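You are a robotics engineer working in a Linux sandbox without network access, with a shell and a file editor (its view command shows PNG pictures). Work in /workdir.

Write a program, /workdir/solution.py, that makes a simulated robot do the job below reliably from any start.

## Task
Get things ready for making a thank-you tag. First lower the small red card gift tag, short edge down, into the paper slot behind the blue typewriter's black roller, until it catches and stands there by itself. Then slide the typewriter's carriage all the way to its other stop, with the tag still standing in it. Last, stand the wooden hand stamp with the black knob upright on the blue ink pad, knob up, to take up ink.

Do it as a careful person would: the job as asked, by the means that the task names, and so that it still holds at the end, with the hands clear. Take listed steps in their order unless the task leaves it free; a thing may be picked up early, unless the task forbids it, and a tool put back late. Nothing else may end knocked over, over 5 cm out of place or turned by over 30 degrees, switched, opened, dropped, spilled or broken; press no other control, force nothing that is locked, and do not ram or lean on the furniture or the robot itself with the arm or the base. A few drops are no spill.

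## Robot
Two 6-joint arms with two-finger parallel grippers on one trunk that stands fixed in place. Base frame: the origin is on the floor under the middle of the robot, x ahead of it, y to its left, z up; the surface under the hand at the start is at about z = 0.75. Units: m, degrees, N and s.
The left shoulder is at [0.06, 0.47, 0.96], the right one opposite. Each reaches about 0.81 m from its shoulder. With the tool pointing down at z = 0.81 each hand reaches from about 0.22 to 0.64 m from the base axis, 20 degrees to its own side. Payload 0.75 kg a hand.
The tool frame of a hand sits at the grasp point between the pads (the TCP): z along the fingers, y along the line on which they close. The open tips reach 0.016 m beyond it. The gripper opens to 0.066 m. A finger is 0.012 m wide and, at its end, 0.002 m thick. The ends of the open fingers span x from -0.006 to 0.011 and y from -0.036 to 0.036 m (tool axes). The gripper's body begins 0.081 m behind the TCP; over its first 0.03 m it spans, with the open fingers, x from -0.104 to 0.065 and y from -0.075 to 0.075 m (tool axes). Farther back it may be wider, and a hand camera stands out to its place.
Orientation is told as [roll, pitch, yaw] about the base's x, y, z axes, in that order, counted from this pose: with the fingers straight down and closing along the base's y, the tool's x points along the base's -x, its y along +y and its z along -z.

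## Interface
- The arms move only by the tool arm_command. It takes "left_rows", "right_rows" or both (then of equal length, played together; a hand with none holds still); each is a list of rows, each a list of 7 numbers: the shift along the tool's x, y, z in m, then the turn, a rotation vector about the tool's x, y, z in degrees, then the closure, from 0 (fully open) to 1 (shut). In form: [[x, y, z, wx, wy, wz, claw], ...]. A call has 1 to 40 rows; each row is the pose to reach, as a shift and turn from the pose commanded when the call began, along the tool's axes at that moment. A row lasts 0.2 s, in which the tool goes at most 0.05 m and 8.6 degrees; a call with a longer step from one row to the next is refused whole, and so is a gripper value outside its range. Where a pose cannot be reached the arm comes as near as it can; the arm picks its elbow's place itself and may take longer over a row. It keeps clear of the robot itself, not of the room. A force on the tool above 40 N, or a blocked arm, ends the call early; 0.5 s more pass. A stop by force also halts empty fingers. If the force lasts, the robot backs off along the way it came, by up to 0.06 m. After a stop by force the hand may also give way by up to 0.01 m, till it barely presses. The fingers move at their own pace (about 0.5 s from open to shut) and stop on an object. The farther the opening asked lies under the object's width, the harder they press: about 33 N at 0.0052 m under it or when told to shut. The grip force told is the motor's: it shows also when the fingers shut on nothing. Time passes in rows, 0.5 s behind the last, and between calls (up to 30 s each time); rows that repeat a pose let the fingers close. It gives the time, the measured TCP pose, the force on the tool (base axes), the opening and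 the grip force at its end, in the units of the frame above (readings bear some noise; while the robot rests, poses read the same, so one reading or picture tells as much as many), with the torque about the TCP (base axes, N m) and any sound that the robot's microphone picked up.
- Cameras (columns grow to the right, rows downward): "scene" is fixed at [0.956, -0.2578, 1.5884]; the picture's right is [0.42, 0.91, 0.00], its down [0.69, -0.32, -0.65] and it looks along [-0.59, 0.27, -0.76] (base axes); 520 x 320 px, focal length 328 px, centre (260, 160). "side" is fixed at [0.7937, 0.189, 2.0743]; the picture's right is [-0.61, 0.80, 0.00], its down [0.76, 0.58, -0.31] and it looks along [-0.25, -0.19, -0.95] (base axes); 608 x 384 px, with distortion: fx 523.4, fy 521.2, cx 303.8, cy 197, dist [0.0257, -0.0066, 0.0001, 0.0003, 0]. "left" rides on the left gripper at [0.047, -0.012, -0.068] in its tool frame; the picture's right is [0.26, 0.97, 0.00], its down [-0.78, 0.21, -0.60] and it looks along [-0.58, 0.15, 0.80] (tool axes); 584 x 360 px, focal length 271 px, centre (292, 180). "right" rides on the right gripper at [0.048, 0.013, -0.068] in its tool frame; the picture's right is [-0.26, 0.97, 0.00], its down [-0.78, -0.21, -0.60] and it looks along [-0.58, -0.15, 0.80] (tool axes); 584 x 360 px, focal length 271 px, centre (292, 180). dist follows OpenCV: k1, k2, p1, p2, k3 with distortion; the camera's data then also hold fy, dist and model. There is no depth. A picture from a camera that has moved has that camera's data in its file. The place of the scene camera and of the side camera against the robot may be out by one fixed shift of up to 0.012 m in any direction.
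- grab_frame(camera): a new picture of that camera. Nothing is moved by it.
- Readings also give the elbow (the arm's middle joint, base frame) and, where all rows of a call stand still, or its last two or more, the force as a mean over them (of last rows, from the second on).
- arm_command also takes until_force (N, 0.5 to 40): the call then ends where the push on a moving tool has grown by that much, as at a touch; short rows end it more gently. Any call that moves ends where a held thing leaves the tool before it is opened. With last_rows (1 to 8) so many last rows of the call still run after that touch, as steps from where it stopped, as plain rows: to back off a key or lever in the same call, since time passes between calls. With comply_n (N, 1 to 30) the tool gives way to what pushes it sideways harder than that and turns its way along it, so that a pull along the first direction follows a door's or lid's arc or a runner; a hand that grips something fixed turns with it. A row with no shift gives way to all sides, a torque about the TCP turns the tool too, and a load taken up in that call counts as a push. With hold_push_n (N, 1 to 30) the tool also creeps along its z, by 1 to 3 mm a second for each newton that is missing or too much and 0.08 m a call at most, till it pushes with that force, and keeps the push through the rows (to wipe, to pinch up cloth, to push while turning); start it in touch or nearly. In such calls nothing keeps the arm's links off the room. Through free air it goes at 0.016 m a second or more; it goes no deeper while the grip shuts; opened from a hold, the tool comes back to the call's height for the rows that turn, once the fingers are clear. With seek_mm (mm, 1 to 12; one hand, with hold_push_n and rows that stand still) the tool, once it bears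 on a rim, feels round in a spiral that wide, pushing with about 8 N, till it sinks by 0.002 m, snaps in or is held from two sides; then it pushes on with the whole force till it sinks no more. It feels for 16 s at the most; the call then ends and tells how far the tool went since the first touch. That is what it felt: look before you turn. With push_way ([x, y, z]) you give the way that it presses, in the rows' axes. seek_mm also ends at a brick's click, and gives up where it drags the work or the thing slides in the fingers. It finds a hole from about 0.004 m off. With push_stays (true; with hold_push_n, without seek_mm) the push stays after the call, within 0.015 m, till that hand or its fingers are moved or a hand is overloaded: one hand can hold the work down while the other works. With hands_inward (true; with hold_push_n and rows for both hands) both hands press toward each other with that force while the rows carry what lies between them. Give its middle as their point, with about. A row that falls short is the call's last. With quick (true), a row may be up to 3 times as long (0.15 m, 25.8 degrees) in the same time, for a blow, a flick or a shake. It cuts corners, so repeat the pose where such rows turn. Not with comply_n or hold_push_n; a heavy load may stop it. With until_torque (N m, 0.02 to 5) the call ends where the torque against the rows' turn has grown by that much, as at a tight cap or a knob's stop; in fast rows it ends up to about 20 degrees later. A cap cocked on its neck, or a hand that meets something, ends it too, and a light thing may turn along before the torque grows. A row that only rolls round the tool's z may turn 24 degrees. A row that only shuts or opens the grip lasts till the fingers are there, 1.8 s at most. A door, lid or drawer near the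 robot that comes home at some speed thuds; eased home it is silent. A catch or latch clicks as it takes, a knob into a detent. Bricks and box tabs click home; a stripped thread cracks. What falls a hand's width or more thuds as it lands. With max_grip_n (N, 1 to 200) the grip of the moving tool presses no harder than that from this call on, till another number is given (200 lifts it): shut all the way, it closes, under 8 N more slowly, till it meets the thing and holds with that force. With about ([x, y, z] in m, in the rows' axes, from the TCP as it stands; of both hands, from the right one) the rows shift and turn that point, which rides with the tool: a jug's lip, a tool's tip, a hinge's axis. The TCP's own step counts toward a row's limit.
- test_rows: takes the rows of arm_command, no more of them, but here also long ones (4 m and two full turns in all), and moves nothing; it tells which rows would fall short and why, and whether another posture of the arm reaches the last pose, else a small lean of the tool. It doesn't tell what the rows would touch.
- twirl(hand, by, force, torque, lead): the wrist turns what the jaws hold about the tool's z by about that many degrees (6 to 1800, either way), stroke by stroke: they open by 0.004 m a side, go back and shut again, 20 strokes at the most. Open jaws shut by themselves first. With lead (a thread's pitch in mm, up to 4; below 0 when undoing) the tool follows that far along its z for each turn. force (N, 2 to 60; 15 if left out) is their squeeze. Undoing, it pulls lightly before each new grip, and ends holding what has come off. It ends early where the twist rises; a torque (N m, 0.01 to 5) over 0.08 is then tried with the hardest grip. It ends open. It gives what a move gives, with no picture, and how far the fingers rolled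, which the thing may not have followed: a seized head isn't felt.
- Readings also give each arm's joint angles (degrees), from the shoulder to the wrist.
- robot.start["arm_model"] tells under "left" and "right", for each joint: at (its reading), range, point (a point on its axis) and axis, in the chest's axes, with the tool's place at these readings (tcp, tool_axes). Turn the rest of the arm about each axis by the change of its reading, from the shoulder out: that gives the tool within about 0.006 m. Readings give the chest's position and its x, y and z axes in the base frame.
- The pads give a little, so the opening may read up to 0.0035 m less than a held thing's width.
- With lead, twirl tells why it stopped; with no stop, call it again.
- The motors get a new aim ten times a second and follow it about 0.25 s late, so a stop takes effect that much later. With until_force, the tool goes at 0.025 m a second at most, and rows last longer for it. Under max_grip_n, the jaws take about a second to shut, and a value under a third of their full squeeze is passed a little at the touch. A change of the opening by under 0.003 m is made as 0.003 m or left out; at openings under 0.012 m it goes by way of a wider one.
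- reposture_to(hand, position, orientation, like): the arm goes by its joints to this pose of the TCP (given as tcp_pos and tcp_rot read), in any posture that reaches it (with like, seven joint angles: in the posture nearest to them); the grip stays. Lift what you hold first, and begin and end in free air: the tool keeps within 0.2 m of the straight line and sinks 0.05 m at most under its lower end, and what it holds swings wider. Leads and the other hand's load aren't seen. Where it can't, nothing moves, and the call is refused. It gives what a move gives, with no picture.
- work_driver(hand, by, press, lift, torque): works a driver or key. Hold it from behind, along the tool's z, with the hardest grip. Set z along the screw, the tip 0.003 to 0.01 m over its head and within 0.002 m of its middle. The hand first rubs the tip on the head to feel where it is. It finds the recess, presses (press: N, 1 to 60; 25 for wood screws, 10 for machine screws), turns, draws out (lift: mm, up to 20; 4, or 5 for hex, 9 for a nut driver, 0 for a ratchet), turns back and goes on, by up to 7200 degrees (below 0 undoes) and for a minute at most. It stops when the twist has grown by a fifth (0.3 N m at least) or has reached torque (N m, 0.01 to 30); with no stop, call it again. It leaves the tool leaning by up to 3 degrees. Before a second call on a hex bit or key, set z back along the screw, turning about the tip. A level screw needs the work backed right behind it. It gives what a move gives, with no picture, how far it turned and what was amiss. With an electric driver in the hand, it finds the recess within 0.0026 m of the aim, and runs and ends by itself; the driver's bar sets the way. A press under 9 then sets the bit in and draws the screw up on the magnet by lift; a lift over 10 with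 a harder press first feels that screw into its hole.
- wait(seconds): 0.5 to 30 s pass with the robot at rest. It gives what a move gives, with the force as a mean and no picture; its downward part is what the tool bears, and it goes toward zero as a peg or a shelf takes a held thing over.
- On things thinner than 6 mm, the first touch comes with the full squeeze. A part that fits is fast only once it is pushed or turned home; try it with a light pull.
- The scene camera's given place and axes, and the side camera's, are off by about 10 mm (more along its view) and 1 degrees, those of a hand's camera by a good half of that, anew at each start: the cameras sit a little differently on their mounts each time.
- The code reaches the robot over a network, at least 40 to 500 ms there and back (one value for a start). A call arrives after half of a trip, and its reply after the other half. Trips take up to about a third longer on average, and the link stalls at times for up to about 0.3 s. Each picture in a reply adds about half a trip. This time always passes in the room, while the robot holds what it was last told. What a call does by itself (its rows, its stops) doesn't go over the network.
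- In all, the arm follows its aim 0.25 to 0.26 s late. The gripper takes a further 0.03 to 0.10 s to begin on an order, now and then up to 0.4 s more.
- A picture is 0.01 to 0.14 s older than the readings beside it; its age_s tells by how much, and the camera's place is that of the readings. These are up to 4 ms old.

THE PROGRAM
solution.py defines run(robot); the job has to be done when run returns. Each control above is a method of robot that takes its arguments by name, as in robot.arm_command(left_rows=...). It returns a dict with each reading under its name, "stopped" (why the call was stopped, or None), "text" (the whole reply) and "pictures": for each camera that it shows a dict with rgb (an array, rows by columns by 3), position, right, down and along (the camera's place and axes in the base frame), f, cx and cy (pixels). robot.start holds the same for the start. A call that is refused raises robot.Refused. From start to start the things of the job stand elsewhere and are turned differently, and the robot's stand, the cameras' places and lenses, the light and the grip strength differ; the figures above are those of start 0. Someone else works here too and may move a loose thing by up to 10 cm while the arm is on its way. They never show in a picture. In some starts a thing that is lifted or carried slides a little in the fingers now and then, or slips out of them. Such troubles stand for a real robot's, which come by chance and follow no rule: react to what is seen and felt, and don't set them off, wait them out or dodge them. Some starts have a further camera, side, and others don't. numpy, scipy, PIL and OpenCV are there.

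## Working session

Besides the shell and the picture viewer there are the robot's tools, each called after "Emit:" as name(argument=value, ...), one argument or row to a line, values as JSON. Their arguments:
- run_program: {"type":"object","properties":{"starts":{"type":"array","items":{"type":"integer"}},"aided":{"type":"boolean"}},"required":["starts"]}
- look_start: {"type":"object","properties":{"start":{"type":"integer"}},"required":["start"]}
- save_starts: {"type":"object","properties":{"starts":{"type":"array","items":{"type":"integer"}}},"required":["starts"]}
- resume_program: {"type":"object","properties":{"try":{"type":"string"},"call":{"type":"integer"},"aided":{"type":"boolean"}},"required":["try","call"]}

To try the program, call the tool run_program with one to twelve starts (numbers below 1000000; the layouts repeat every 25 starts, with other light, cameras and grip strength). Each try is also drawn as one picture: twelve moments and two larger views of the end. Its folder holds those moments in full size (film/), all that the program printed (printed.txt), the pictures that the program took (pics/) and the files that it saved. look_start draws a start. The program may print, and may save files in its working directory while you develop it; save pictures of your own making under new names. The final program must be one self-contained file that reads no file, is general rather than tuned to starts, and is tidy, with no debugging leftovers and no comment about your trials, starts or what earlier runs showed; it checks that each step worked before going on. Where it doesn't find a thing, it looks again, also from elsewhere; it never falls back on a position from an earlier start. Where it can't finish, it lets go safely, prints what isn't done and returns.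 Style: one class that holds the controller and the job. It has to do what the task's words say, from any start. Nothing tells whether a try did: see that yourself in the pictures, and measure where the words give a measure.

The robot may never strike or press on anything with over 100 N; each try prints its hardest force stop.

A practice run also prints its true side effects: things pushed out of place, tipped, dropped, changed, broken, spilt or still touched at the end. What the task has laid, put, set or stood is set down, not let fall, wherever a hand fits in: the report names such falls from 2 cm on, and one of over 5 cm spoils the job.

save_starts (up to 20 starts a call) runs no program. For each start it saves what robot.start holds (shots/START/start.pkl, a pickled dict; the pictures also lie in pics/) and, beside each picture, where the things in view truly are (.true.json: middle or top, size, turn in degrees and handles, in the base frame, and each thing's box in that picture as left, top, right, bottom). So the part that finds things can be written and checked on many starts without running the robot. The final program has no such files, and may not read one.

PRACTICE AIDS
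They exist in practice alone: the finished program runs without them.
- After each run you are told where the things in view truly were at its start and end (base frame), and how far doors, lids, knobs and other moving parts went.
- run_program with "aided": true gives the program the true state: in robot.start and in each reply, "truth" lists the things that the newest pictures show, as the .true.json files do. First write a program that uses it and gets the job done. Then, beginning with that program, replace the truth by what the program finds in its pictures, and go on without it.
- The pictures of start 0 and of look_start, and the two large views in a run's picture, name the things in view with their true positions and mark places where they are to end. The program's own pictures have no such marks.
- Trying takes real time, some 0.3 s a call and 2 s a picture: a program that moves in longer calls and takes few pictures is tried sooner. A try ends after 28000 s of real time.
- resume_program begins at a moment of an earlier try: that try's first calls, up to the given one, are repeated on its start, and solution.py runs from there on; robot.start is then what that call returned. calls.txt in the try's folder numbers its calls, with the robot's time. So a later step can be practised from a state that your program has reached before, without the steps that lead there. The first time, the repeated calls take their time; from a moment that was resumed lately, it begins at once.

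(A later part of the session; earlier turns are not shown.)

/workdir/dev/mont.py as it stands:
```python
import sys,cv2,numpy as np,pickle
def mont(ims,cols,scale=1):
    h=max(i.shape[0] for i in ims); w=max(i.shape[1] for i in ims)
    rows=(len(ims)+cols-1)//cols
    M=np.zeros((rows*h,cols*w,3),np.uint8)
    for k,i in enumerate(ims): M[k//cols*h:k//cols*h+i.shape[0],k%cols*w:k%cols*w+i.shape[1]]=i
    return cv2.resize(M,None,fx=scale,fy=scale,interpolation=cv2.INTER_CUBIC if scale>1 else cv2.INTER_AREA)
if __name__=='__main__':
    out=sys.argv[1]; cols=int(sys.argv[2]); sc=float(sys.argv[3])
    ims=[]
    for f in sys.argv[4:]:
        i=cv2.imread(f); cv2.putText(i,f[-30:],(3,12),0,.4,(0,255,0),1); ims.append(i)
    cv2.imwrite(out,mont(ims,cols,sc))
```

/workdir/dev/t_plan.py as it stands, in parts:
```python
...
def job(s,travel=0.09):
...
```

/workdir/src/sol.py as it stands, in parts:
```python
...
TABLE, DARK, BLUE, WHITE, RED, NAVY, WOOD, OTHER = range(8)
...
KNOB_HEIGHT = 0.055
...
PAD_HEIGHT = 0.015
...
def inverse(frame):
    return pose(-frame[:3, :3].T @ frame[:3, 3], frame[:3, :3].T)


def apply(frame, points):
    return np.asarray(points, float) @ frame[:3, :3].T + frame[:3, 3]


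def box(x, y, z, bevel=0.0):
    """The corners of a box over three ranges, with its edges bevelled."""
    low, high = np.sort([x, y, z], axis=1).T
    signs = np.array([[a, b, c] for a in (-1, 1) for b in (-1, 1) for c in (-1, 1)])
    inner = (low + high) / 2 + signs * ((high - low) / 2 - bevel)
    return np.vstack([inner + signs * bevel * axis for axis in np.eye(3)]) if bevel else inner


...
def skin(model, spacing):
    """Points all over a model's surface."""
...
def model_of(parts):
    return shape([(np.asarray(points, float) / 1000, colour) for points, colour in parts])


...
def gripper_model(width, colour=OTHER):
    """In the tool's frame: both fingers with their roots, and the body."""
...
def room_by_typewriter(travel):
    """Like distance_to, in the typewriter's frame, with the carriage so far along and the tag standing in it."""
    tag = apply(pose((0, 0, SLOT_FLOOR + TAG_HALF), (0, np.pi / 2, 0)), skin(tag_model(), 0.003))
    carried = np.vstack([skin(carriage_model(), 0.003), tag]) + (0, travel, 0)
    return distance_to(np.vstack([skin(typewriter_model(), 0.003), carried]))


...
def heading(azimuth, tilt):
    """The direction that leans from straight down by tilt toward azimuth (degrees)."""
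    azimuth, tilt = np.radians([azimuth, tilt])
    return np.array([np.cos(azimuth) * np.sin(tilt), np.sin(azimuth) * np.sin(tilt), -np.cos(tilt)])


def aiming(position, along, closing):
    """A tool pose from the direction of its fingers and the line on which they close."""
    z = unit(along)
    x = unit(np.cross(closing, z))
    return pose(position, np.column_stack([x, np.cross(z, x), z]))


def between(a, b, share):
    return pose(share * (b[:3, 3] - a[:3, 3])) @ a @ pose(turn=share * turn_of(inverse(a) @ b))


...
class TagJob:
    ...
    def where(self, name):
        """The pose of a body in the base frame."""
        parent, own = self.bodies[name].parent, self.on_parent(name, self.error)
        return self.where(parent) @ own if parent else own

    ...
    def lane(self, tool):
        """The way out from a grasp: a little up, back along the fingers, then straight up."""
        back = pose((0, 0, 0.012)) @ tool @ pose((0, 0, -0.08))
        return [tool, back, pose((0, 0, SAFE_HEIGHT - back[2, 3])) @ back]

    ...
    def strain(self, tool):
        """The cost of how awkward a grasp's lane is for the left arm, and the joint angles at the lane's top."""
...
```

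Emit:
run_program(
  starts=[0,3,20],
)

```text
start 0: the program ran to its end; ended at 145 s after 78 calls; force stops 0; side effects: none; picture: runs/017_start0/film.png
truly, at the start (base frame, m): gift tag middle [0.58, -0.33, 0.819], turned -90.0 degrees; typewriter paper slot top [0.536, -0.05, 0.833], turned -90.0 degrees; typewriter carriage middle [0.519, -0.048, 0.846], slid to 0.0 (shut 0.0, open 0.09); thanks stamp middle [0.274, 0.17, 0.784], turned 156.0 degrees; blue ink pad middle [0.665, 0.217, 0.757], turned 18.0 degrees; digit 1 key middle [0.378, 0.062, 0.819], slid to -0.0 (shut 0.0, open 0.009); digit 2 key middle [0.378, 0.04, 0.819], slid to -0.0 (shut 0.0, open 0.009); letter q key middle [0.357, 0.051, 0.81], slid to -0.0 (shut 0.0, open 0.009); letter w key middle [0.357, 0.029, 0.81], slid to -0.0 (shut 0.0, open 0.009); digit 3 key middle [0.378, 0.017, 0.819], slid to -0.0 (shut 0.0, open 0.009); letter a key middle [0.336, 0.04, 0.801], slid to -0.0 (shut 0.0, open 0.009); letter e key middle [0.357, 0.006, 0.81], slid to -0.0 (shut 0.0, open 0.009); letter s key middle [0.336, 0.017, 0.801], slid to -0.0 (shut 0.0, open 0.009); digit 4 key middle [0.378, -0.005, 0.819], slid to -0.0 (shut 0.0, open 0.009); digit 8 key middle [0.378, -0.095, 0.819], slid to -0.0 (shut 0.0, open 0.009); digit 7 key middle [0.378, -0.073, 0.819], slid to -0.0 (shut 0.0, open 0.009)
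truly, at the end (base frame, m): gift tag middle [0.539, 0.037, 0.883], turned -90.0 degrees; typewriter paper slot top [0.536, 0.04, 0.833], turned -90.0 degrees; typewriter carriage middle [0.519, 0.042, 0.846], slid to 0.09 (shut 0.0, open 0.09); thanks stamp middle [0.274, 0.17, 0.784], turned 156.0 degrees; blue ink pad middle [0.665, 0.217, 0.757], turned 18.0 degrees; digit 0 key middle [0.378, -0.14, 0.819], slid to -0.0 (shut 0.0, open 0.009); digit 9 key middle [0.378, -0.118, 0.819], slid to -0.0 (shut 0.0, open 0.009); digit 8 key middle [0.378, -0.095, 0.819], slid to -0.0 (shut 0.0, open 0.009); digit 7 key middle [0.378, -0.073, 0.819], slid to -0.0 (shut 0.0, open 0.009); typewriter middle [0.415, -0.05, 0.796], turned -90.0 degrees; letter p key middle [0.357, -0.151, 0.81], slid to -0.0 (shut 0.0, open 0.009); letter o key middle [0.357, -0.129, 0.81], slid to -0.0 (shut 0.0, open 0.009); digit 6 key middle [0.378, -0.05, 0.819], slid to -0.0 (shut 0.0, open 0.009); letter i key middle [0.357, -0.106, 0.81], slid to -0.0 (shut 0.0, open 0.009); letter u key middle [0.357, -0.084, 0.81], slid to -0.0 (shut 0.0, open 0.009); digit 5 key middle [0.378, -0.028, 0.819], slid to -0.0 (shut 0.0, open 0.009)
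truly, parts that move: typewriter carriage slides from 0 (shut) to 90 (open) mm: 0 at the start, 0 to 90 on the way, 90 at the end; digit 1 key slides from 0 (shut) to 9 (open) mm: -0 at the start, -0 to -0 on the way, -0 at the end; digit 2 key slides from 0 (shut) to 9 (open) mm: -0 at the start, -0 to -0 on the way, -0 at the end; letter q key slides from 0 (shut) to 9 (open) mm: -0 at the start, -0 to -0 on the way, -0 at the end; letter w key slides from 0 (shut) to 9 (open) mm: -0 at the start, -0 to -0 on the way, -0 at the end; digit 3 key slides from 0 (shut) to 9 (open) mm: -0 at the start, -0 to -0 on the way, -0 at the end; letter a key slides from 0 (shut) to 9 (open) mm: -0 at the start, -0 to -0 on the way, -0 at the end; letter e key slides from 0 (shut) to 9 (open) mm: -0 at the start, -0 to -0 on the way, -0 at the end
32.0/5 61.1/5 90.7/5 90.7/5 90.8/5 FAILED Trouble('the tag does not stand in the slot') ['slide_carriage', 'check_tag']

start 3: the program ran to its end; ended at 195 s after 102 calls; force stops 1, the hardest at 40 N; side effects: thanks stamp is still touched; picture: runs/017_start3/film.png
truly, at the start (base frame, m): gift tag middle [0.53, -0.33, 0.819], turned -90.0 degrees; typewriter paper slot top [0.486, -0.05, 0.833], turned -90.0 degrees; typewriter carriage middle [0.469, -0.048, 0.846], slid to 0.0 (shut 0.0, open 0.09); thanks stamp middle [0.378, 0.185, 0.784], turned -127.0 degrees; blue ink pad middle [0.562, 0.267, 0.757], turned 142.0 degrees; digit 1 key middle [0.328, 0.062, 0.819], slid to -0.0 (shut 0.0, open 0.009); digit 2 key middle [0.328, 0.04, 0.819], slid to -0.0 (shut 0.0, open 0.009); digit 6 key middle [0.328, -0.05, 0.819], slid to -0.0 (shut 0.0, open 0.009); digit 7 key middle [0.328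, -0.073, 0.819], slid to -0.0 (shut 0.0, open 0.009); digit 5 key middle [0.328, -0.028, 0.819], slid to -0.0 (shut 0.0, open 0.009); letter q key middle [0.307, 0.051, 0.81], slid to -0.0 (shut 0.0, open 0.009); digit 8 key middle [0.328, -0.095, 0.819], slid to -0.0 (shut 0.0, open 0.009); digit 4 key middle [0.328, -0.005, 0.819], slid to -0.0 (shut 0.0, open 0.009); letter y key middle [0.307, -0.061, 0.81], slid to -0.0 (shut 0.0, open 0.009); letter t key middle [0.307, -0.039, 0.81], slid to -0.0 (shut 0.0, open 0.009); digit 9 key middle [0.328, -0.118, 0.819], slid to -0.0 (shut 0.0, open 0.009)
truly, at the end (base frame, m): gift tag middle [0.489, 0.034, 0.883], turned -90.0 degrees; typewriter paper slot top [0.486, 0.04, 0.833], turned -90.0 degrees; typewriter carriage middle [0.469, 0.042, 0.846], slid to 0.09 (shut 0.0, open 0.09); thanks stamp middle [0.386, 0.21, 0.984], turned -127.0 degrees; blue ink pad middle [0.562, 0.267, 0.757], turned 142.0 degrees; digit 0 key middle [0.328, -0.14, 0.819], slid to -0.0 (shut 0.0, open 0.009); digit 9 key middle [0.328, -0.118, 0.819], slid to -0.0 (shut 0.0, open 0.009); digit 8 key middle [0.328, -0.095, 0.819], slid to -0.0 (shut 0.0, open 0.009); digit 1 key middle [0.328, 0.062, 0.819], slid to -0.0 (shut 0.0, open 0.009); digit 7 key middle [0.328, -0.073, 0.819], slid to -0.0 (shut 0.0, open 0.009); letter p key middle [0.307, -0.151, 0.81], slid to -0.0 (shut 0.0, open 0.009); typewriter middle [0.365, -0.05, 0.796], turned -90.0 degrees; letter o key middle [0.307, -0.129, 0.81], slid to -0.0 (shut 0.0, open 0.009); digit 6 key middle [0.328, -0.05, 0.819], slid to -0.0 (shut 0.0, open 0.009); letter i key middle [0.307, -0.106, 0.81], slid to -0.0 (shut 0.0, open 0.009); digit 2 key middle [0.328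, 0.04, 0.819], slid to -0.0 (shut 0.0, open 0.009)
truly, parts that move: typewriter carriage slides from 0 (shut) to 90 (open) mm: 0 at the start, 0 to 90 on the way, 90 at the end; digit 1 key slides from 0 (shut) to 9 (open) mm: -0 at the start, -0 to -0 on the way, -0 at the end; digit 2 key slides from 0 (shut) to 9 (open) mm: -0 at the start, -0 to -0 on the way, -0 at the end; digit 6 key slides from 0 (shut) to 9 (open) mm: -0 at the start, -0 to -0 on the way, -0 at the end; digit 7 key slides from 0 (shut) to 9 (open) mm: -0 at the start, -0 to -0 on the way, -0 at the end; digit 5 key slides from 0 (shut) to 9 (open) mm: -0 at the start, -0 to -0 on the way, -0 at the end; letter q key slides from 0 (shut) to 9 (open) mm: -0 at the start, -0 to -0 on the way, -0 at the end; digit 8 key slides from 0 (shut) to 9 (open) mm: -0 at the start, -0 to -0 on the way, -0 at the end
26.1/5 59.5/8 88.4/8 90.5/8 90.8/8 90.7/8 FAILED Trouble('the tag does not stand in the slot') ['slide_carriage', 'check_tag']

start 20: the program ran to its end; ended at 202 s after 98 calls; force stops 0; side effects: none; picture: runs/017_start20/film.png
truly, at the start (base frame, m): gift tag middle [0.53, -0.33, 0.819], turned -90.0 degrees; typewriter paper slot top [0.486, -0.05, 0.833], turned -90.0 degrees; typewriter carriage middle [0.469, -0.048, 0.846], slid to 0.0 (shut 0.0, open 0.09); thanks stamp middle [0.384, 0.33, 0.784], turned -3.0 degrees; blue ink pad middle [0.407, 0.162, 0.757], turned -12.0 degrees; digit 1 key middle [0.328, 0.063, 0.819], slid to -0.0 (shut 0.0, open 0.009); digit 6 key middle [0.328, -0.05, 0.819], slid to -0.0 (shut 0.0, open 0.009); digit 7 key middle [0.328, -0.072, 0.819], slid to -0.0 (shut 0.0, open 0.009); digit 5 key middle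 [0.328, -0.027, 0.819], slid to -0.0 (shut 0.0, open 0.009); digit 8 key middle [0.328, -0.095, 0.819], slid to -0.0 (shut 0.0, open 0.009); digit 2 key middle [0.328, 0.04, 0.819], slid to -0.0 (shut 0.0, open 0.009); digit 4 key middle [0.328, -0.005, 0.819], slid to -0.0 (shut 0.0, open 0.009); digit 9 key middle [0.328, -0.117, 0.819], slid to -0.0 (shut 0.0, open 0.009); letter q key middle [0.307, 0.051, 0.81], slid to -0.0 (shut 0.0, open 0.009); letter y key middle [0.307, -0.061, 0.81], slid to -0.0 (shut 0.0, open 0.009); letter t key middle [0.307, -0.039, 0.81], slid to -0.0 (shut 0.0, open 0.009)
truly, at the end (base frame, m): gift tag middle [0.489, 0.038, 0.883], turned -90.0 degrees; typewriter paper slot top [0.486, 0.04, 0.833], turned -90.0 degrees; typewriter carriage middle [0.469, 0.042, 0.846], slid to 0.09 (shut 0.0, open 0.09); thanks stamp middle [0.384, 0.33, 0.784], turned -3.0 degrees; blue ink pad middle [0.407, 0.162, 0.757], turned -12.0 degrees; digit 0 key middle [0.328, -0.14, 0.819], slid to -0.0 (shut 0.0, open 0.009); digit 9 key middle [0.328, -0.117, 0.819], slid to -0.0 (shut 0.0, open 0.009); digit 8 key middle [0.328, -0.095, 0.819], slid to -0.0 (shut 0.0, open 0.009); digit 7 key middle [0.328, -0.072, 0.819], slid to -0.0 (shut 0.0, open 0.009); letter p key middle [0.307, -0.151, 0.81], slid to -0.0 (shut 0.0, open 0.009); typewriter middle [0.365, -0.05, 0.796], turned -90.0 degrees; letter o key middle [0.307, -0.129, 0.81], slid to -0.0 (shut 0.0, open 0.009); digit 6 key middle [0.328, -0.05, 0.819], slid to -0.0 (shut 0.0, open 0.009); letter i key middle [0.307, -0.106, 0.81], slid to -0.0 (shut 0.0, open 0.009); letter u key middle [0.307, -0.084, 0.81], slid to -0.0 (shut 0.0, open 0.009); digit 1 key middle [0.328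, 0.063, 0.819], slid to -0.0 (shut 0.0, open 0.009)
truly, parts that move: typewriter carriage slides from 0 (shut) to 90 (open) mm: 0 at the start, 0 to 90 on the way, 90 at the end; digit 1 key slides from 0 (shut) to 9 (open) mm: -0 at the start, -0 to -0 on the way, -0 at the end; digit 6 key slides from 0 (shut) to 9 (open) mm: -0 at the start, -0 to -0 on the way, -0 at the end; digit 7 key slides from 0 (shut) to 9 (open) mm: -0 at the start, -0 to -0 on the way, -0 at the end; digit 5 key slides from 0 (shut) to 9 (open) mm: -0 at the start, -0 to -0 on the way, -0 at the end; digit 8 key slides from 0 (shut) to 9 (open) mm: -0 at the start, -0 to -0 on the way, -0 at the end; digit 2 key slides from 0 (shut) to 9 (open) mm: -0 at the start, -0 to -0 on the way, -0 at the end; digit 4 key slides from 0 (shut) to 9 (open) mm: -0 at the start, -0 to -0 on the way, -0 at the end
31.9/5 61.1/5 91.1/5 91.1/5 91.2/5 FAILED Trouble('the tag does not stand in the slot') ['slide_carriage', 'check_tag']
```

```bash
cd /workdir && grep -v "glide\|carriage " runs/017_start3/log.txt | cut -c1-200 | awk 'NR<42'; grep "haul" runs/017_start3/log.txt | cut -c1-220; ls runs/017_start0/v*.jpg | tail -1;  python3 dev/mont.py /tmp/m.jpg 2 0.6 $(for s in 0 3 20; do ls runs/017_start$s/v*.jpg | tail -1; done) runs/017_start3/v05.jpg
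```

```text
l swing   380   480  1000 | e   2.8  -1.1 -10.2 1.6 | q    -1     6    98    -0    93    -1 | lag  0.16  1.99 -0.25  0.08 -0.13  0.07 | F    16     1     0  t 2 
PIC 1 left
   fit  left       0.99 eye  -7.2  -5.7   0.2  -0.6  -0.7  -0.2 | q   0.0   0.0   0.0   0.0   0.0   0.0 | h   0.0   0.0   0.0   0.0   0.0   0.0
r swing   380  -480  1000 | e   1.0   1.4 -10.3 2.3 | q    -1     6    98    -0    93    -1 | lag  0.28  2.12 -0.27 -0.05  0.45  0.37 | F    16     0     1  t 5 
PIC 2 right
   fit  right      0.96 eye  -5.1   2.3   0.3  -0.5  -0.1  -0.4 | q   0.0   0.0   0.0   0.0   0.0   0.0 | h   0.0   0.0   0.0   0.0   0.0   0.0
PIC 3 scene
   find typewriter 0.85 461.9 -66.7 749.9 rot   0.0  -0.0  -1.0 | q   0.0  -0.1   3.7   0.1  -0.2   0.2 | h 
   find tag        1.00 514.6 -343.6 819.0 rot  -0.0   0.0  -0.2 | q   0.0  -0.1   8.7  -0.2   0.2  -0.2 | h 
   find pad        0.96 552.0 254.5 749.8 rot  -0.0  -0.0 140.8 | q   0.0  -0.1   9.2  -0.3   0.2  -0.2 | h 
PIC 4 side
l swing   373   139  1000 | e  -1.8   5.1  -6.5 1.4 | q    40    11    90    16    68   -55 | lag -0.23  0.16  0.81 -0.37  0.41  0.12 | F   -13    10    -3  t 15 
PIC 5 left
   fit  typewriter 0.97 485.7 -44.3 749.8 rot   0.1   0.1  -1.8 | q   0.7   0.2   0.1  -4.0  -1.8   0.5 | h  -0.1  -0.2   0.5  -0.2   0.2  -0.0
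l swing   312    81  1000 | e  -0.2   2.3  -6.8 1.0 | q    56    22    72     4    89    54 | lag -0.27  0.38  0.71  0.31 -0.12 -0.35 | F   -10    16    -7  t 19 
PIC 6 left
   fit  typewriter 0.93 488.3 -48.0 750.2 rot   0.0   0.1  -1.4 | q   1.2   0.3  -0.1  -3.9  -2.0   1.4 | h   1.2   1.7   1.4  -0.4   0.4  -0.3
l swing   380   420  1000 | e   0.9  -1.0  -9.1 2.0 | q     8    -3   107     4    80     7 | lag  0.16  1.90 -0.33 -0.03  0.46  0.16 | F    13    -2     3  t 22 
r swing   337  -115  1000 | e   0.3  -3.1  -5.3 0.8 | q    48    24    70     8    94    49 | lag -0.19  0.22  0.72 -0.23 -0.12 -0.38 | F   -12   -13    -6  t 24 
PIC 7 right
   fit  typewriter 0.97 487.0 -49.1 750.3 rot  -0.0   0.1  -1.5 | q  -0.0   0.0  -0.2   3.0  -1.7  -2.1 | h  -0.1  -0.0   0.2  -0.1   0.1  -0.1
r swing   384  -245  1001 | e   0.3   0.4 -13.6 2.2 | q    26     3   102    16    70   -66 | lag  0.09  2.00 -0.04 -0.15  0.23 -0.03 | F    13     8     2  t 29 
PIC 8 right
   fit  typewriter 0.91 491.7 -45.4 750.2 rot   0.1   0.1  -1.1 | q  -0.3  -0.0  -0.0   3.0  -2.6  -2.9 | h  -0.1   1.8  -0.8   0.3   0.3  -0.0
r swing   380  -420  1000 | e   1.9   2.4  -9.5 1.5 | q     9    -3   108    -3    80    11 | lag  0.35  1.74 -0.08  0.02 -0.25 -0.28 | F    13     3    -0  t 35 
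r swing   447  -347  1000 | e  -4.2  -3.7  -4.4 1.3 | q    17     7    93    -3    79     3 | lag -0.39 -0.02  0.84  0.14  0.39 -0.04 | F   -11    -4    -3  t 36 
PIC 9 right
   fit  typewriter 0.81 493.8 -47.4 750.2 rot   0.0   0.0  -0.2 | q  -1.0   0.2  -0.3   3.1  -2.1  -4.3 | h   1.1  -0.0  -0.8   0.6   0.4  -0.1
   refi tag        1.00 537.0 -330.6 818.2 rot   0.0   0.0  -0.6 | q  -1.0   0.2  -0.4   3.1  -2.1  -4.2 | h   1.1   0.4   0.2   0.5   0.4  -0.1
r swing   427  -389   962 | e   0.3   0.0  -0.9 0.5 | q    -4    -1   153   -43   -56   112 | lag  0.26 -0.13 -0.01  0.37  0.64 -0.16 | F     3     2     8  t 44 
r grip 0.032 0.0318 0.1 F     2     0     6 
PIC 10 right
   refi tag        0.97 538.3 -329.6 817.7 rot   0.0   0.0  -0.6 | q  -1.0   0.2  -0.1   3.1  -2.5  -4.4 | h   0.1   0.8  -0.8   0.5   0.4  -0.1
PIC 11 right
   refi tag        1.00 537.3 -329.8 817.8 rot   0.0   0.1  -0.5 | q  -1.0   0.1   0.0   3.2  -2.5  -4.4 | h   0.0   1.1  -0.9   0.6   0.4  -0.2
PIC 12 right
   refi tag        1.00 536.2 -330.1 817.4 rot   0.2  -0.1  -0.4 | q  -1.0   0.2   0.1   3.1  -2.7  -4.4 | h  -0.4  -0.8  -0.6   0.6   0.3  -0.1
r grip 0 0.0007 27.4 F     3     2    -6 
PIC 13 right
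   refi tag        1.00  err  -0.4   0.2   0.6   0.1  -0.5  -0.0 | foot  92.1 -280.4 108.2 tilt  56.7   0.1  -0.8 | q  -1.0   0.2   0.1   3.1  -2.7  -4.4 | h  -0.4  -0.8  -0.6   0.5   0.3  -0.1
l swing   436   153   970 | e  -2.6   4.7  -7.0 1.3 | q    31    15    92    29    59   -62 | lag -0.26  0.18  0.82 -0.25  0.35  0.02 | F   -13     9    -1  t 64 
r haul   475  -173   851 | e  -0.0  -4.0  -0.5 0.7 | q    25    31    95    40    51    90 | lag -2.96  0.13  1.04 -1.40  0.50  0.00 | F   -16   -28     8 M  0.11  0.11 -0.26 t 180 
r haul   475  -145   851 | e  -0.3   1.4  -0.6 0.8 | q    28    33    91    39    49    95 | lag -3.82  0.34  0.92 -1.80  0.00  0.42 | F    -8   -30     4 M  0.06  0.40 -0.11 t 182 
r haul   475  -115   851 | e  -0.2   0.3  -0.8 0.7 | q    31    35    87    38    49    99 | lag -3.99  0.36  0.99 -1.70 -0.02  0.20 | F    -9   -31     5 M  0.13  0.12 -0.33 t 184 
r haul   475  -111   851 | e  -0.1  -1.2  -0.9 0.7 | q    32    35    86    38    49    99 | lag -4.16  0.28  1.20 -1.59  0.02 -0.06 | F   -12   -34     6 M  0.25 -0.03 -0.29 t 185 
r haul   475  -109   851 | e  -0.3  -2.9  -1.0 0.7 | q    32    35    86    38    49    99 | lag  0.00  0.00  0.00  0.00  0.00  0.00 | F     2     1     1 M -0.16 -0.40 -0.25 t 186 stopped in row 2 (right hand): the forc
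r haul   475  -108   851 | e  -0.1  -4.1  -1.2 1.2 | q    32    35    86    37    49   100 | lag -4.28  0.07  1.39 -2.37  0.14  0.38 | F   -12   -37    -0 M  0.24  0.04 -0.35 t 188 
runs/017_start0/v32.jpg
```

View /tmp/m.jpg

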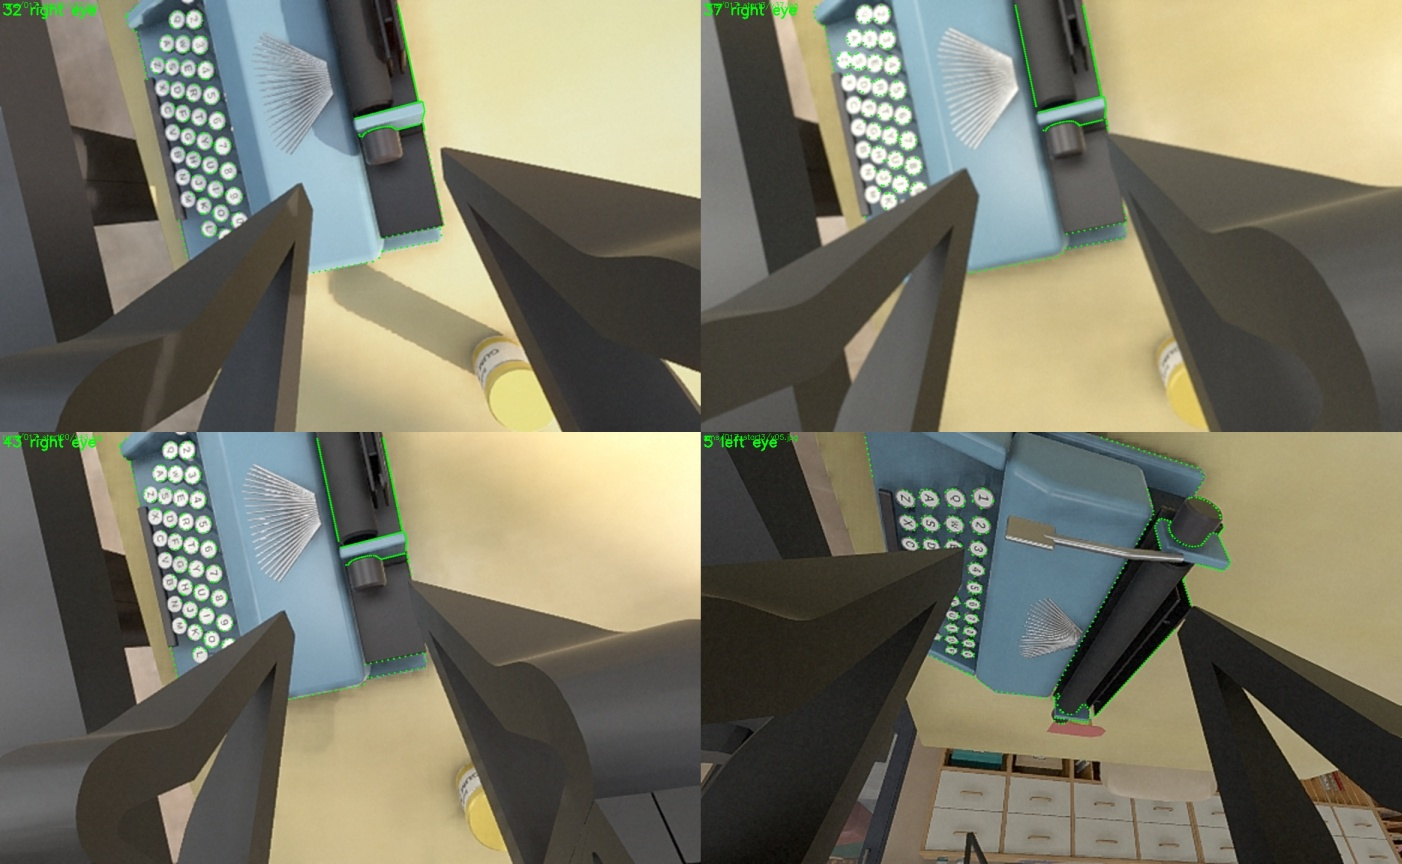

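```bash
cd /workdir && for s in 0 3 20; do grep -B3 "Traceback" runs/017_start$s/log.txt | cut -c1-100; done; grep -v "glide\|carriage " runs/017_start20/log.txt | cut -c1-170 | sed -n '30,200p' | grep -v "^PIC" | head -70
```

```text
   fit  typewriter 0.99 537.9 -51.7 750.7 rot   0.0  -0.1  -0.6 | q  -0.3   0.4  -0.6  -0.3   1.2   
   fit  carriage   0.97 travel 90.7 | q  -0.3   0.4  -0.6  -0.3   1.2   0.6 | h  -0.1  -0.2   1.1  -
   refi tag        0.00  err   2.1   1.3  -1.3  -0.4   4.1   1.1 | foot   0.4  -1.9  83.5 tilt  -3.6
Traceback (most recent call last):
Traceback (most recent call last):
Traceback (most recent call last):
r swing   456  -330  1000 | e  -4.2  -3.3  -5.4 1.5 | q    21     9    92    -4    74     2 | lag -0.25  0.12  0.81  0.03  0.46  0.22 | F   -12    -4    -2  t 50 
   fit  typewriter 0.97 487.3 -49.1 750.6 rot  -0.1  -0.0  -0.3 | q  -1.4   0.1  -0.6   3.6   0.8  -1.0 | h  -0.0  -0.1   1.5   0.3   0.3  -0.1
   refi tag        1.00 530.8 -329.1 818.6 rot  -0.1   0.0  -0.3 | q  -1.3   0.2  -0.7   3.6   0.7  -1.0 | h   0.2   0.2   2.3   0.2   0.1  -0.1
r swing   421  -388   963 | e   0.4   0.4  -0.7 0.4 | q    -4    -2   154   -45   -58   109 | lag  0.33 -0.09 -0.05  0.41  0.58 -0.24 | F     3     2     8  t 55 
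r grip 0.032 0.0319 0.0 F     1     1     7 
   refi tag        0.98 531.4 -329.7 818.9 rot  -0.1  -0.0  -0.7 | q  -1.2   0.3  -0.5   3.5   0.5  -0.9 | h   0.2  -0.7   0.4   0.4   0.2   0.0
   refi tag        1.00 530.0 -330.1 819.1 rot  -0.1   0.0  -0.7 | q  -1.2   0.2  -0.4   3.5   0.5  -0.9 | h   0.1  -0.4   0.5   0.3   0.2  -0.0
   refi tag        1.00 529.7 -330.0 819.1 rot  -0.1   0.1  -0.5 | q  -1.2   0.2  -0.4   3.5   0.5  -0.9 | h   0.1  -0.3   0.5   0.3   0.2  -0.1
r grip 0 0.0017 19.7 F    -4    -1     5 
   refi tag        1.00  err   0.5   0.0  -0.3   0.3  -0.2   0.1 | foot  94.5 -279.4 106.3 tilt  56.6  -0.1  -0.6 | q  -1.2   0.2  -0.4   3.5   0.5  -0.9 | h   0.1  -0.3 
l swing   428   152   970 | e  -2.6   4.4  -7.7 1.4 | q    33    15    93    24    56   -57 | lag -0.21  0.26  0.83 -0.27  0.27  0.01 | F   -13    10    -2  t 70 
   fit  typewriter 0.86 487.8 -49.2 750.4 rot  -0.2  -0.1  -0.3 | q  -0.3   0.1  -0.1   0.2  -0.2  -1.7 | h   0.7   0.7   0.9   0.1   0.0   0.2
r swing   487  -152  1044 | e   0.3  -3.3  -8.2 1.0 | q    28    24    65    23    77   116 | lag -0.20  0.05  1.26 -0.36 -0.60  0.06 | F   -17   -10    -7  t 77 
   fit  typewriter 0.85 487.8 -49.3 750.4 rot  -0.2  -0.1  -0.3 | q  -0.3   0.1  -0.1   0.2  -0.3  -1.7 | h   0.8   0.6   0.6   0.1  -0.0   0.2
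   refi tag        0.96  err   0.1  -0.1   1.6   0.1  -0.3  -1.2 | foot   2.8 -45.0 166.1 tilt  -0.2  -2.2  -0.3 | q  -0.4   0.1  -0.1   0.2  -0.3  -1.8 | h   0.8   0.7  
   fit  typewriter 1.00 488.2 -49.2 750.4 rot  -0.2  -0.1  -0.3 | q  -1.3   0.2  -0.5   3.5   0.5  -0.9 | h  -0.2   0.6   1.1   0.3   0.4  -0.1
   refi tag        0.98  err  -2.4   0.1   4.0   0.2  -0.2  -3.1 | foot   4.4 -47.8 164.5 tilt  -0.0  -3.5   0.4 | q  -1.3   0.2  -0.5   3.5   0.5  -1.0 | h  -1.0   1.7  
   fit  typewriter 0.84 488.4 -49.5 750.4 rot  -0.2  -0.1  -0.3 | q  -0.4   0.1  -0.1   0.2  -0.3  -1.7 | h   0.9   0.8   1.0   0.2  -0.1   0.2
   refi tag        0.96  err  -3.4   0.0   4.2   0.1  -0.2  -5.5 | foot  -0.7 -36.4 142.3 tilt  -0.4  -2.9  -0.0 | q  -0.4   0.1  -0.1   0.2  -0.3  -1.7 | h   1.0   0.8  
   fit  typewriter 1.00 488.8 -49.5 750.4 rot  -0.2  -0.1  -0.3 | q  -1.3   0.2  -0.5   3.4   0.5  -0.9 | h  -1.0   0.7   0.4   0.4   0.4   0.1
   refi tag        0.97  err  -5.4   0.3   4.6   0.2  -0.1  -6.2 | foot  -1.1 -37.6 141.2 tilt  -0.4  -3.8   0.0 | q  -1.3   0.3  -0.5   3.4   0.5  -0.9 | h  -0.7   0.6  
   fit  typewriter 0.85 488.8 -49.5 750.4 rot  -0.2  -0.1  -0.3 | q  -0.4   0.1  -0.1   0.2  -0.3  -1.7 | h   1.0   0.7   1.1   0.2  -0.1   0.2
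   refi tag        0.97  err  -5.9   0.3   5.4  -0.1  -0.1  -6.8 | foot   3.1 -28.2 126.5 tilt   0.4  -0.8  -0.0 | q  -0.4   0.1  -0.1   0.2  -0.3  -1.7 | h   1.1   0.7  
   fit  typewriter 0.98 488.8 -49.6 750.3 rot  -0.2  -0.1  -0.3 | q  -1.3   0.2  -0.5   3.4   0.5  -0.9 | h  -0.8   0.3   0.9   0.3   0.3  -0.1
   refi tag        1.00  err  -6.5   0.3   5.0   0.2  -0.2  -6.1 | foot   3.4 -28.4 126.2 tilt   0.5  -0.2   0.3 | q  -1.3   0.2  -0.5   3.4   0.5  -0.9 | h  -0.8   0.6  
   fit  typewriter 0.85 488.8 -49.5 750.3 rot  -0.2  -0.1  -0.3 | q  -0.3   0.1  -0.1   0.2  -0.3  -1.7 | h   1.0   0.6   0.9   0.2  -0.1   0.2
   refi tag        0.98  err  -6.7   0.3   4.5   0.0  -0.1  -6.3 | foot   3.0 -21.0 123.8 tilt   0.4   0.1   0.4 | q  -0.4   0.1  -0.1   0.2  -0.3  -1.7 | h   1.1   0.6  
   fit  typewriter 0.97 489.0 -49.6 750.3 rot  -0.2  -0.1  -0.3 | q  -1.3   0.2  -0.6   3.4   0.5  -0.9 | h  -0.1   0.5   1.1   0.3   0.5   0.0
   refi tag        1.00  err  -6.6   0.2   4.6   0.2  -0.1  -6.4 | foot   3.1 -20.0 124.2 tilt   0.3   0.2   0.6 | q  -1.3   0.2  -0.5   3.4   0.5  -0.9 | h  -0.1   0.8  
   fit  typewriter 0.84 489.0 -49.6 750.3 rot  -0.2  -0.1  -0.3 | q  -0.4   0.1  -0.2   0.2  -0.3  -1.7 | h   0.9   0.7   0.9   0.2  -0.1   0.3
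   refi tag        0.99  err  -6.8   0.3   4.0  -0.1  -0.1  -6.6 | foot   2.7 -42.4 177.8 tilt   0.0  -0.4   0.3 | q  -0.4   0.1  -0.1   0.2  -0.3  -1.7 | h   1.0   0.8  
   fit  typewriter 1.00 489.2 -49.6 750.4 rot  -0.3  -0.1  -0.3 | q  -1.3   0.3  -0.7   3.4   0.6  -0.9 | h  -0.4   0.8   0.7   0.3   0.3  -0.1
   refi tag        0.97  err  -6.4   0.3   5.1   0.1  -0.2  -7.6 | foot   3.8 -43.7 177.7 tilt   0.1  -1.6   0.5 | q  -1.3   0.4  -0.8   3.3   0.6  -0.9 | h  -0.6   1.8  
   fit  typewriter 0.81 490.0 -49.6 750.3 rot  -0.3  -0.2  -0.3 | q  -0.5   0.1  -0.2   0.2  -0.4  -1.8 | h   0.9   1.0   1.5   0.2  -0.1   0.3
   refi tag        0.90  err  -6.7   0.2   6.4   0.4  -0.3  -5.4 | foot  -0.2 -40.0 171.0 tilt  -0.3   1.9   0.3 | q  -0.5   0.1  -0.2   0.2  -0.4  -1.8 | h   1.0   0.9  
   fit  typewriter 1.00 489.9 -49.7 750.3 rot  -0.3  -0.2  -0.3 | q  -1.3   0.3  -0.8   3.3   0.6  -0.9 | h  -0.5   1.3   0.1   0.3   0.3   0.1
   refi tag        1.00  err  -6.9   0.2   6.2   0.4  -0.4  -6.9 | foot  -0.0 -41.6 171.1 tilt  -0.3   0.4   0.3 | q  -1.3   0.4  -0.8   3.3   0.6  -0.8 | h  -0.6   1.9  
   fit  typewriter 0.83 490.1 -49.6 750.3 rot  -0.3  -0.2  -0.3 | q  -0.5   0.1  -0.2   0.2  -0.4  -1.8 | h   0.9   0.9   1.6   0.2  -0.1   0.3
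   refi tag        0.98  err  -7.1   0.3   5.2   0.2  -0.4  -7.5 | foot  -0.8 -32.2 147.3 tilt  -0.4  -0.3   0.1 | q  -0.5   0.1  -0.2   0.2  -0.4  -1.8 | h   0.9   0.9  
   fit  typewriter 0.99 490.3 -49.5 750.2 rot  -0.3  -0.2  -0.4 | q  -1.3   0.4  -0.8   3.3   0.6  -0.8 | h  -0.6   1.5   0.0   0.3   0.3   0.1
   refi tag        0.97  err  -6.7   0.3   5.0   0.3  -0.3  -7.6 | foot  -1.0 -31.6 147.3 tilt  -0.3  -0.6   0.0 | q  -1.2   0.4  -0.8   3.3   0.6  -0.8 | h  -0.5   1.4  
   fit  typewriter 0.82 490.4 -49.5 750.2 rot  -0.3  -0.2  -0.4 | q  -0.5   0.1  -0.2   0.2  -0.4  -1.8 | h   0.8   0.8   1.6   0.2  -0.2   0.3
   refi tag        0.96  err  -7.1   0.4   4.9   0.0  -0.4  -7.5 | foot  -1.2 -22.7 126.4 tilt  -0.1   0.1   0.1 | q  -0.5   0.1  -0.2   0.2  -0.4  -1.8 | h   0.8   0.8  
   fit  typewriter 0.98 490.5 -49.4 750.1 rot  -0.3  -0.2  -0.4 | q  -1.2   0.4  -0.8   3.3   0.5  -0.8 | h  -0.8   1.2   0.4   0.3   0.2  -0.0
   refi tag        0.97  err  -6.3   0.4   4.6   0.1  -0.2  -7.5 | foot  -1.7 -22.2 126.4 tilt  -0.2  -0.1   0.1 | q  -1.2   0.5  -0.9   3.3   0.5  -0.8 | h  -0.7   0.8  
   fit  typewriter 0.81 490.8 -49.4 750.0 rot  -0.3  -0.2  -0.4 | q  -0.5   0.1  -0.2   0.2  -0.4  -1.9 | h   0.7   0.9   1.7   0.2  -0.2   0.3
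   refi tag        0.96  err  -6.2   0.4   4.6  -0.0  -0.2  -7.5 | foot  -1.1 -19.6 116.4 tilt  -0.4  -0.1   0.0 | q  -0.5   0.1  -0.2   0.2  -0.4  -1.9 | h   0.8   0.8  
   fit  typewriter 0.98 490.9 -49.4 750.0 rot  -0.3  -0.2  -0.4 | q  -1.2   0.5  -0.9   3.2   0.6  -0.8 | h  -0.3   0.9   1.0   0.2   0.3  -0.1
   refi tag        0.97  err  -6.2   0.4   4.4   0.1  -0.2  -7.4 | foot  -1.0 -19.1 116.5 tilt  -0.4   0.1   0.2 | q  -1.2   0.5  -0.9   3.2   0.6  -0.8 | h  -0.3   0.9  
   fit  typewriter 0.82 490.8 -49.4 750.1 rot  -0.3  -0.2  -0.4 | q  -0.5   0.1  -0.2   0.2  -0.4  -1.9 | h   0.7   0.9   1.8   0.2  -0.2   0.3
   refi tag        0.92  err  -6.6   0.4   4.5  -0.0  -0.2  -7.2 | foot  -0.6 -14.0 101.4 tilt  -0.1   0.1  -0.2 | q  -0.5   0.1  -0.2   0.2  -0.4  -1.9 | h   0.7   0.9  
   fit  typewriter 0.99 491.1 -49.4 750.0 rot  -0.3  -0.2  -0.4 | q  -1.2   0.5  -0.9   3.2   0.6  -0.8 | h   0.1   0.6   1.0   0.3   0.2  -0.1
   refi tag        1.00  err  -6.7   0.4   4.6   0.2  -0.3  -6.9 | foot  -1.2 -13.2 101.5 tilt  -0.1   0.4  -0.0 | q  -1.2   0.5  -1.0   3.2   0.6  -0.8 | h   0.2   0.3  
   fit  typewriter 0.80 491.2 -49.4 750.0 rot  -0.3  -0.3  -0.4 | q  -0.6   0.1  -0.2   0.2  -0.5  -1.9 | h   0.7   0.9   2.0   0.2  -0.1   0.3
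   refi tag        0.88  err  -6.0   0.4   3.6   0.1  -0.2  -6.7 | foot   0.2  -2.7  83.6 tilt   0.0   0.5   0.1 | q  -0.5   0.1  -0.2   0.2  -0.5  -1.9 | h   0.8   0.8  
   fit  typewriter 0.96 491.0 -49.5 750.0 rot  -0.3  -0.2  -0.4 | q  -1.2   0.5  -0.9   3.2   0.6  -0.8 | h   0.4   0.7   1.3   0.1   0.3  -0.2
   refi tag        0.97  err  -6.2   0.5   3.5   0.3  -0.2  -6.9 | foot   0.9  -2.9  83.4 tilt   0.2   0.4   0.3 | q  -1.2   0.5  -0.9   3.2   0.6  -0.8 | h   0.4   0.9  
r grip 0.03 0.0294 0.1 F   -16   -10    -1 
   fit  typewriter 0.82 490.9 -49.6 750.0 rot  -0.3  -0.2  -0.4 | q  -0.5   0.1  -0.2   0.2  -0.5  -1.9 | h   0.7   0.8   1.9   0.2  -0.2   0.3
   refi tag        0.93  err   2.6   0.8  -0.3  -0.6   2.6   0.2 | foot   1.2  -1.9  83.1 tilt  -2.4   0.6  -0.4 | q  -0.5   0.1  -0.2   0.2  -0.5  -1.9 | h   0.8   0.7  
   fit  typewriter 0.95 490.7 -49.8 750.1 rot  -0.4  -0.2  -0.3 | q  -1.3   0.4  -1.0   3.2   0.7  -0.9 | h  -0.2  -0.1   0.7   0.5   0.1  -0.1
   refi tag        0.98  err   2.6   0.2  -0.1  -0.1   2.1  -0.8 | foot   1.7  -3.4  83.3 tilt  -1.9  -0.4   0.2 | q  -1.3   0.5  -1.1   3.1   0.7  -0.9 | h  -0.7  -0.2  
l swing   346   207  1000 | e   0.7   0.8 -16.3 2.1 | q    43     8    94    -0    79     3 | lag -0.23  1.93  0.63  0.16 -0.50 -0.36 | F     5    -4    -5  t 157 
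   fit  typewriter 0.97 490.4 -49.3 750.3 rot  -0.3  -0.2  -0.2 | q  -0.5   0.0  -0.1   0.2  -0.4  -1.7 | h   1.2   0.9   2.5  -0.0  -0.1   0.3
   refi pad        0.98 411.9 164.7 748.6 rot   0.1  -0.1 168.3 | q  -0.5  -0.0  -0.2   0.2  -0.2  -1.6 | h   1.5   0.8   1.7  -0.1  -0.1   0.3
l swing   319   265  1000 | e   2.6  -2.8 -10.6 1.2 | q    39     4    99    -0    87     3 | lag  0.16  1.91 -0.19 -0.10 -0.52  0.11 | F    12   -11     2  t 160 
   fit  typewriter 0.98 489.9 -48.8 751.3 rot  -0.3  -0.3  -0.1 | q  -0.4  -0.1  -0.1   0.1  -0.3  -1.5 | h   1.7   0.8   2.2  -0.1   0.1   0.2
   find stamp      0.89 388.7 335.3 747.2 rot   0.1  -0.1  -2.6 | q  -0.4  -0.1  -0.3   0.1  -0.1  -1.5 | h   2.2   1.0   1.5  -0.2   0.1   0.2
PLAN 0.09 188.0 (-52, '  -16   -16   136    59    64    74')
PLAN 0 188.0 (-52, '  -16   -16   136    59    64    74')
```

```bash
cd /workdir && cat > /tmp/t.py <<'EOF'
import sys; sys.path.insert(0,'/workdir/dev')
from t_plan import *
j=job(20); dist=room_by_typewriter(0.09); T=inverse(j.where('typewriter'))
cam=skin(model_of([(box((32, 62), (-27, 27), (-83, -55), 6), OTHER)]),.008)
for W in (0.05,0.04):
  hs=np.vstack([skin(gripper_model(W),.008),cam])
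  for tilt in (-35,-40,-45,-50,-55,35,45,55):
    out=[]
    for az in (-105,-90,-75,-60,-45,-30):
        best=(0,)
        for spot in [(x,y) for x in (0,-.013) for y in (0,.013)]:
            p=apply(j.where('pad'),(*spot,PAD_HEIGHT+KNOB_HEIGHT))
            tool=aiming(p,heading(az,abs(tilt)),heading(az+90*np.sign(tilt),90))
            low,back,top=j.lane(tool)
            r=min(dist(apply(T@s,hs)) for s in [low,between(low,back,.3),between(low,back,.65),back,between(back,top,.3)])
            best=max(best,(r,spot))
        out.append(f'{best[0]*1000:3.0f}/{j.strain(tool)[0]:3.0f}')
    print(W,tilt,*out,'low',round(apply(tool,hs)[:,2].min()-0.75,3))
EOF
python3 /tmp/t.py
```

```text
0.05 -35   0/  5   5/  6   0/ 15   0/inf   0/inf   4/inf low 0.054
0.05 -40   0/  5   7/  7   3/ 15   0/ 28   0/inf   4/inf low 0.054
0.05 -45   0/  6   7/  7   7/ 13   0/ 25   0/inf   0/inf low 0.055
0.05 -50   3/  7   7/  8  10/ 10   0/ 19   0/inf   0/inf low 0.044
0.05 -55   0/  7   9/  9  13/ 11   4/ 14   0/inf   0/inf low 0.033
0.05 35   0/  5   6/  6   0/ 15   0/ 27   0/inf   3/inf low 0.054
0.05 45   0/  6   7/  7   3/ 13   0/ 22   0/inf   3/inf low 0.055
0.05 55   0/  7   9/  9  11/ 11   3/ 15   0/inf   6/ 27 low 0.053
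0.04 -35   0/  5   5/  6   0/ 15   0/inf   0/inf   3/inf low 0.054
0.04 -40   3/  5   9/  7   3/ 15   0/ 28   0/inf   3/inf low 0.054
0.04 -45   3/  6  11/  7   6/ 13   0/ 25   0/inf   0/inf low 0.055
0.04 -50   3/  7   9/  8  12/ 10   3/ 19   0/inf   0/inf low 0.044
0.04 -55   3/  7  10/  9  15/ 11   3/ 14   0/inf   0/inf low 0.033
0.04 35   0/  5   6/  6   0/ 15   0/ 27   0/inf   0/inf low 0.054
0.04 45   3/  6   9/  7   3/ 13   0/ 22   0/inf   0/inf low 0.055
0.04 55   3/  7  10/  9  12/ 11   3/ 15   0/inf   3/ 27 low 0.053
```

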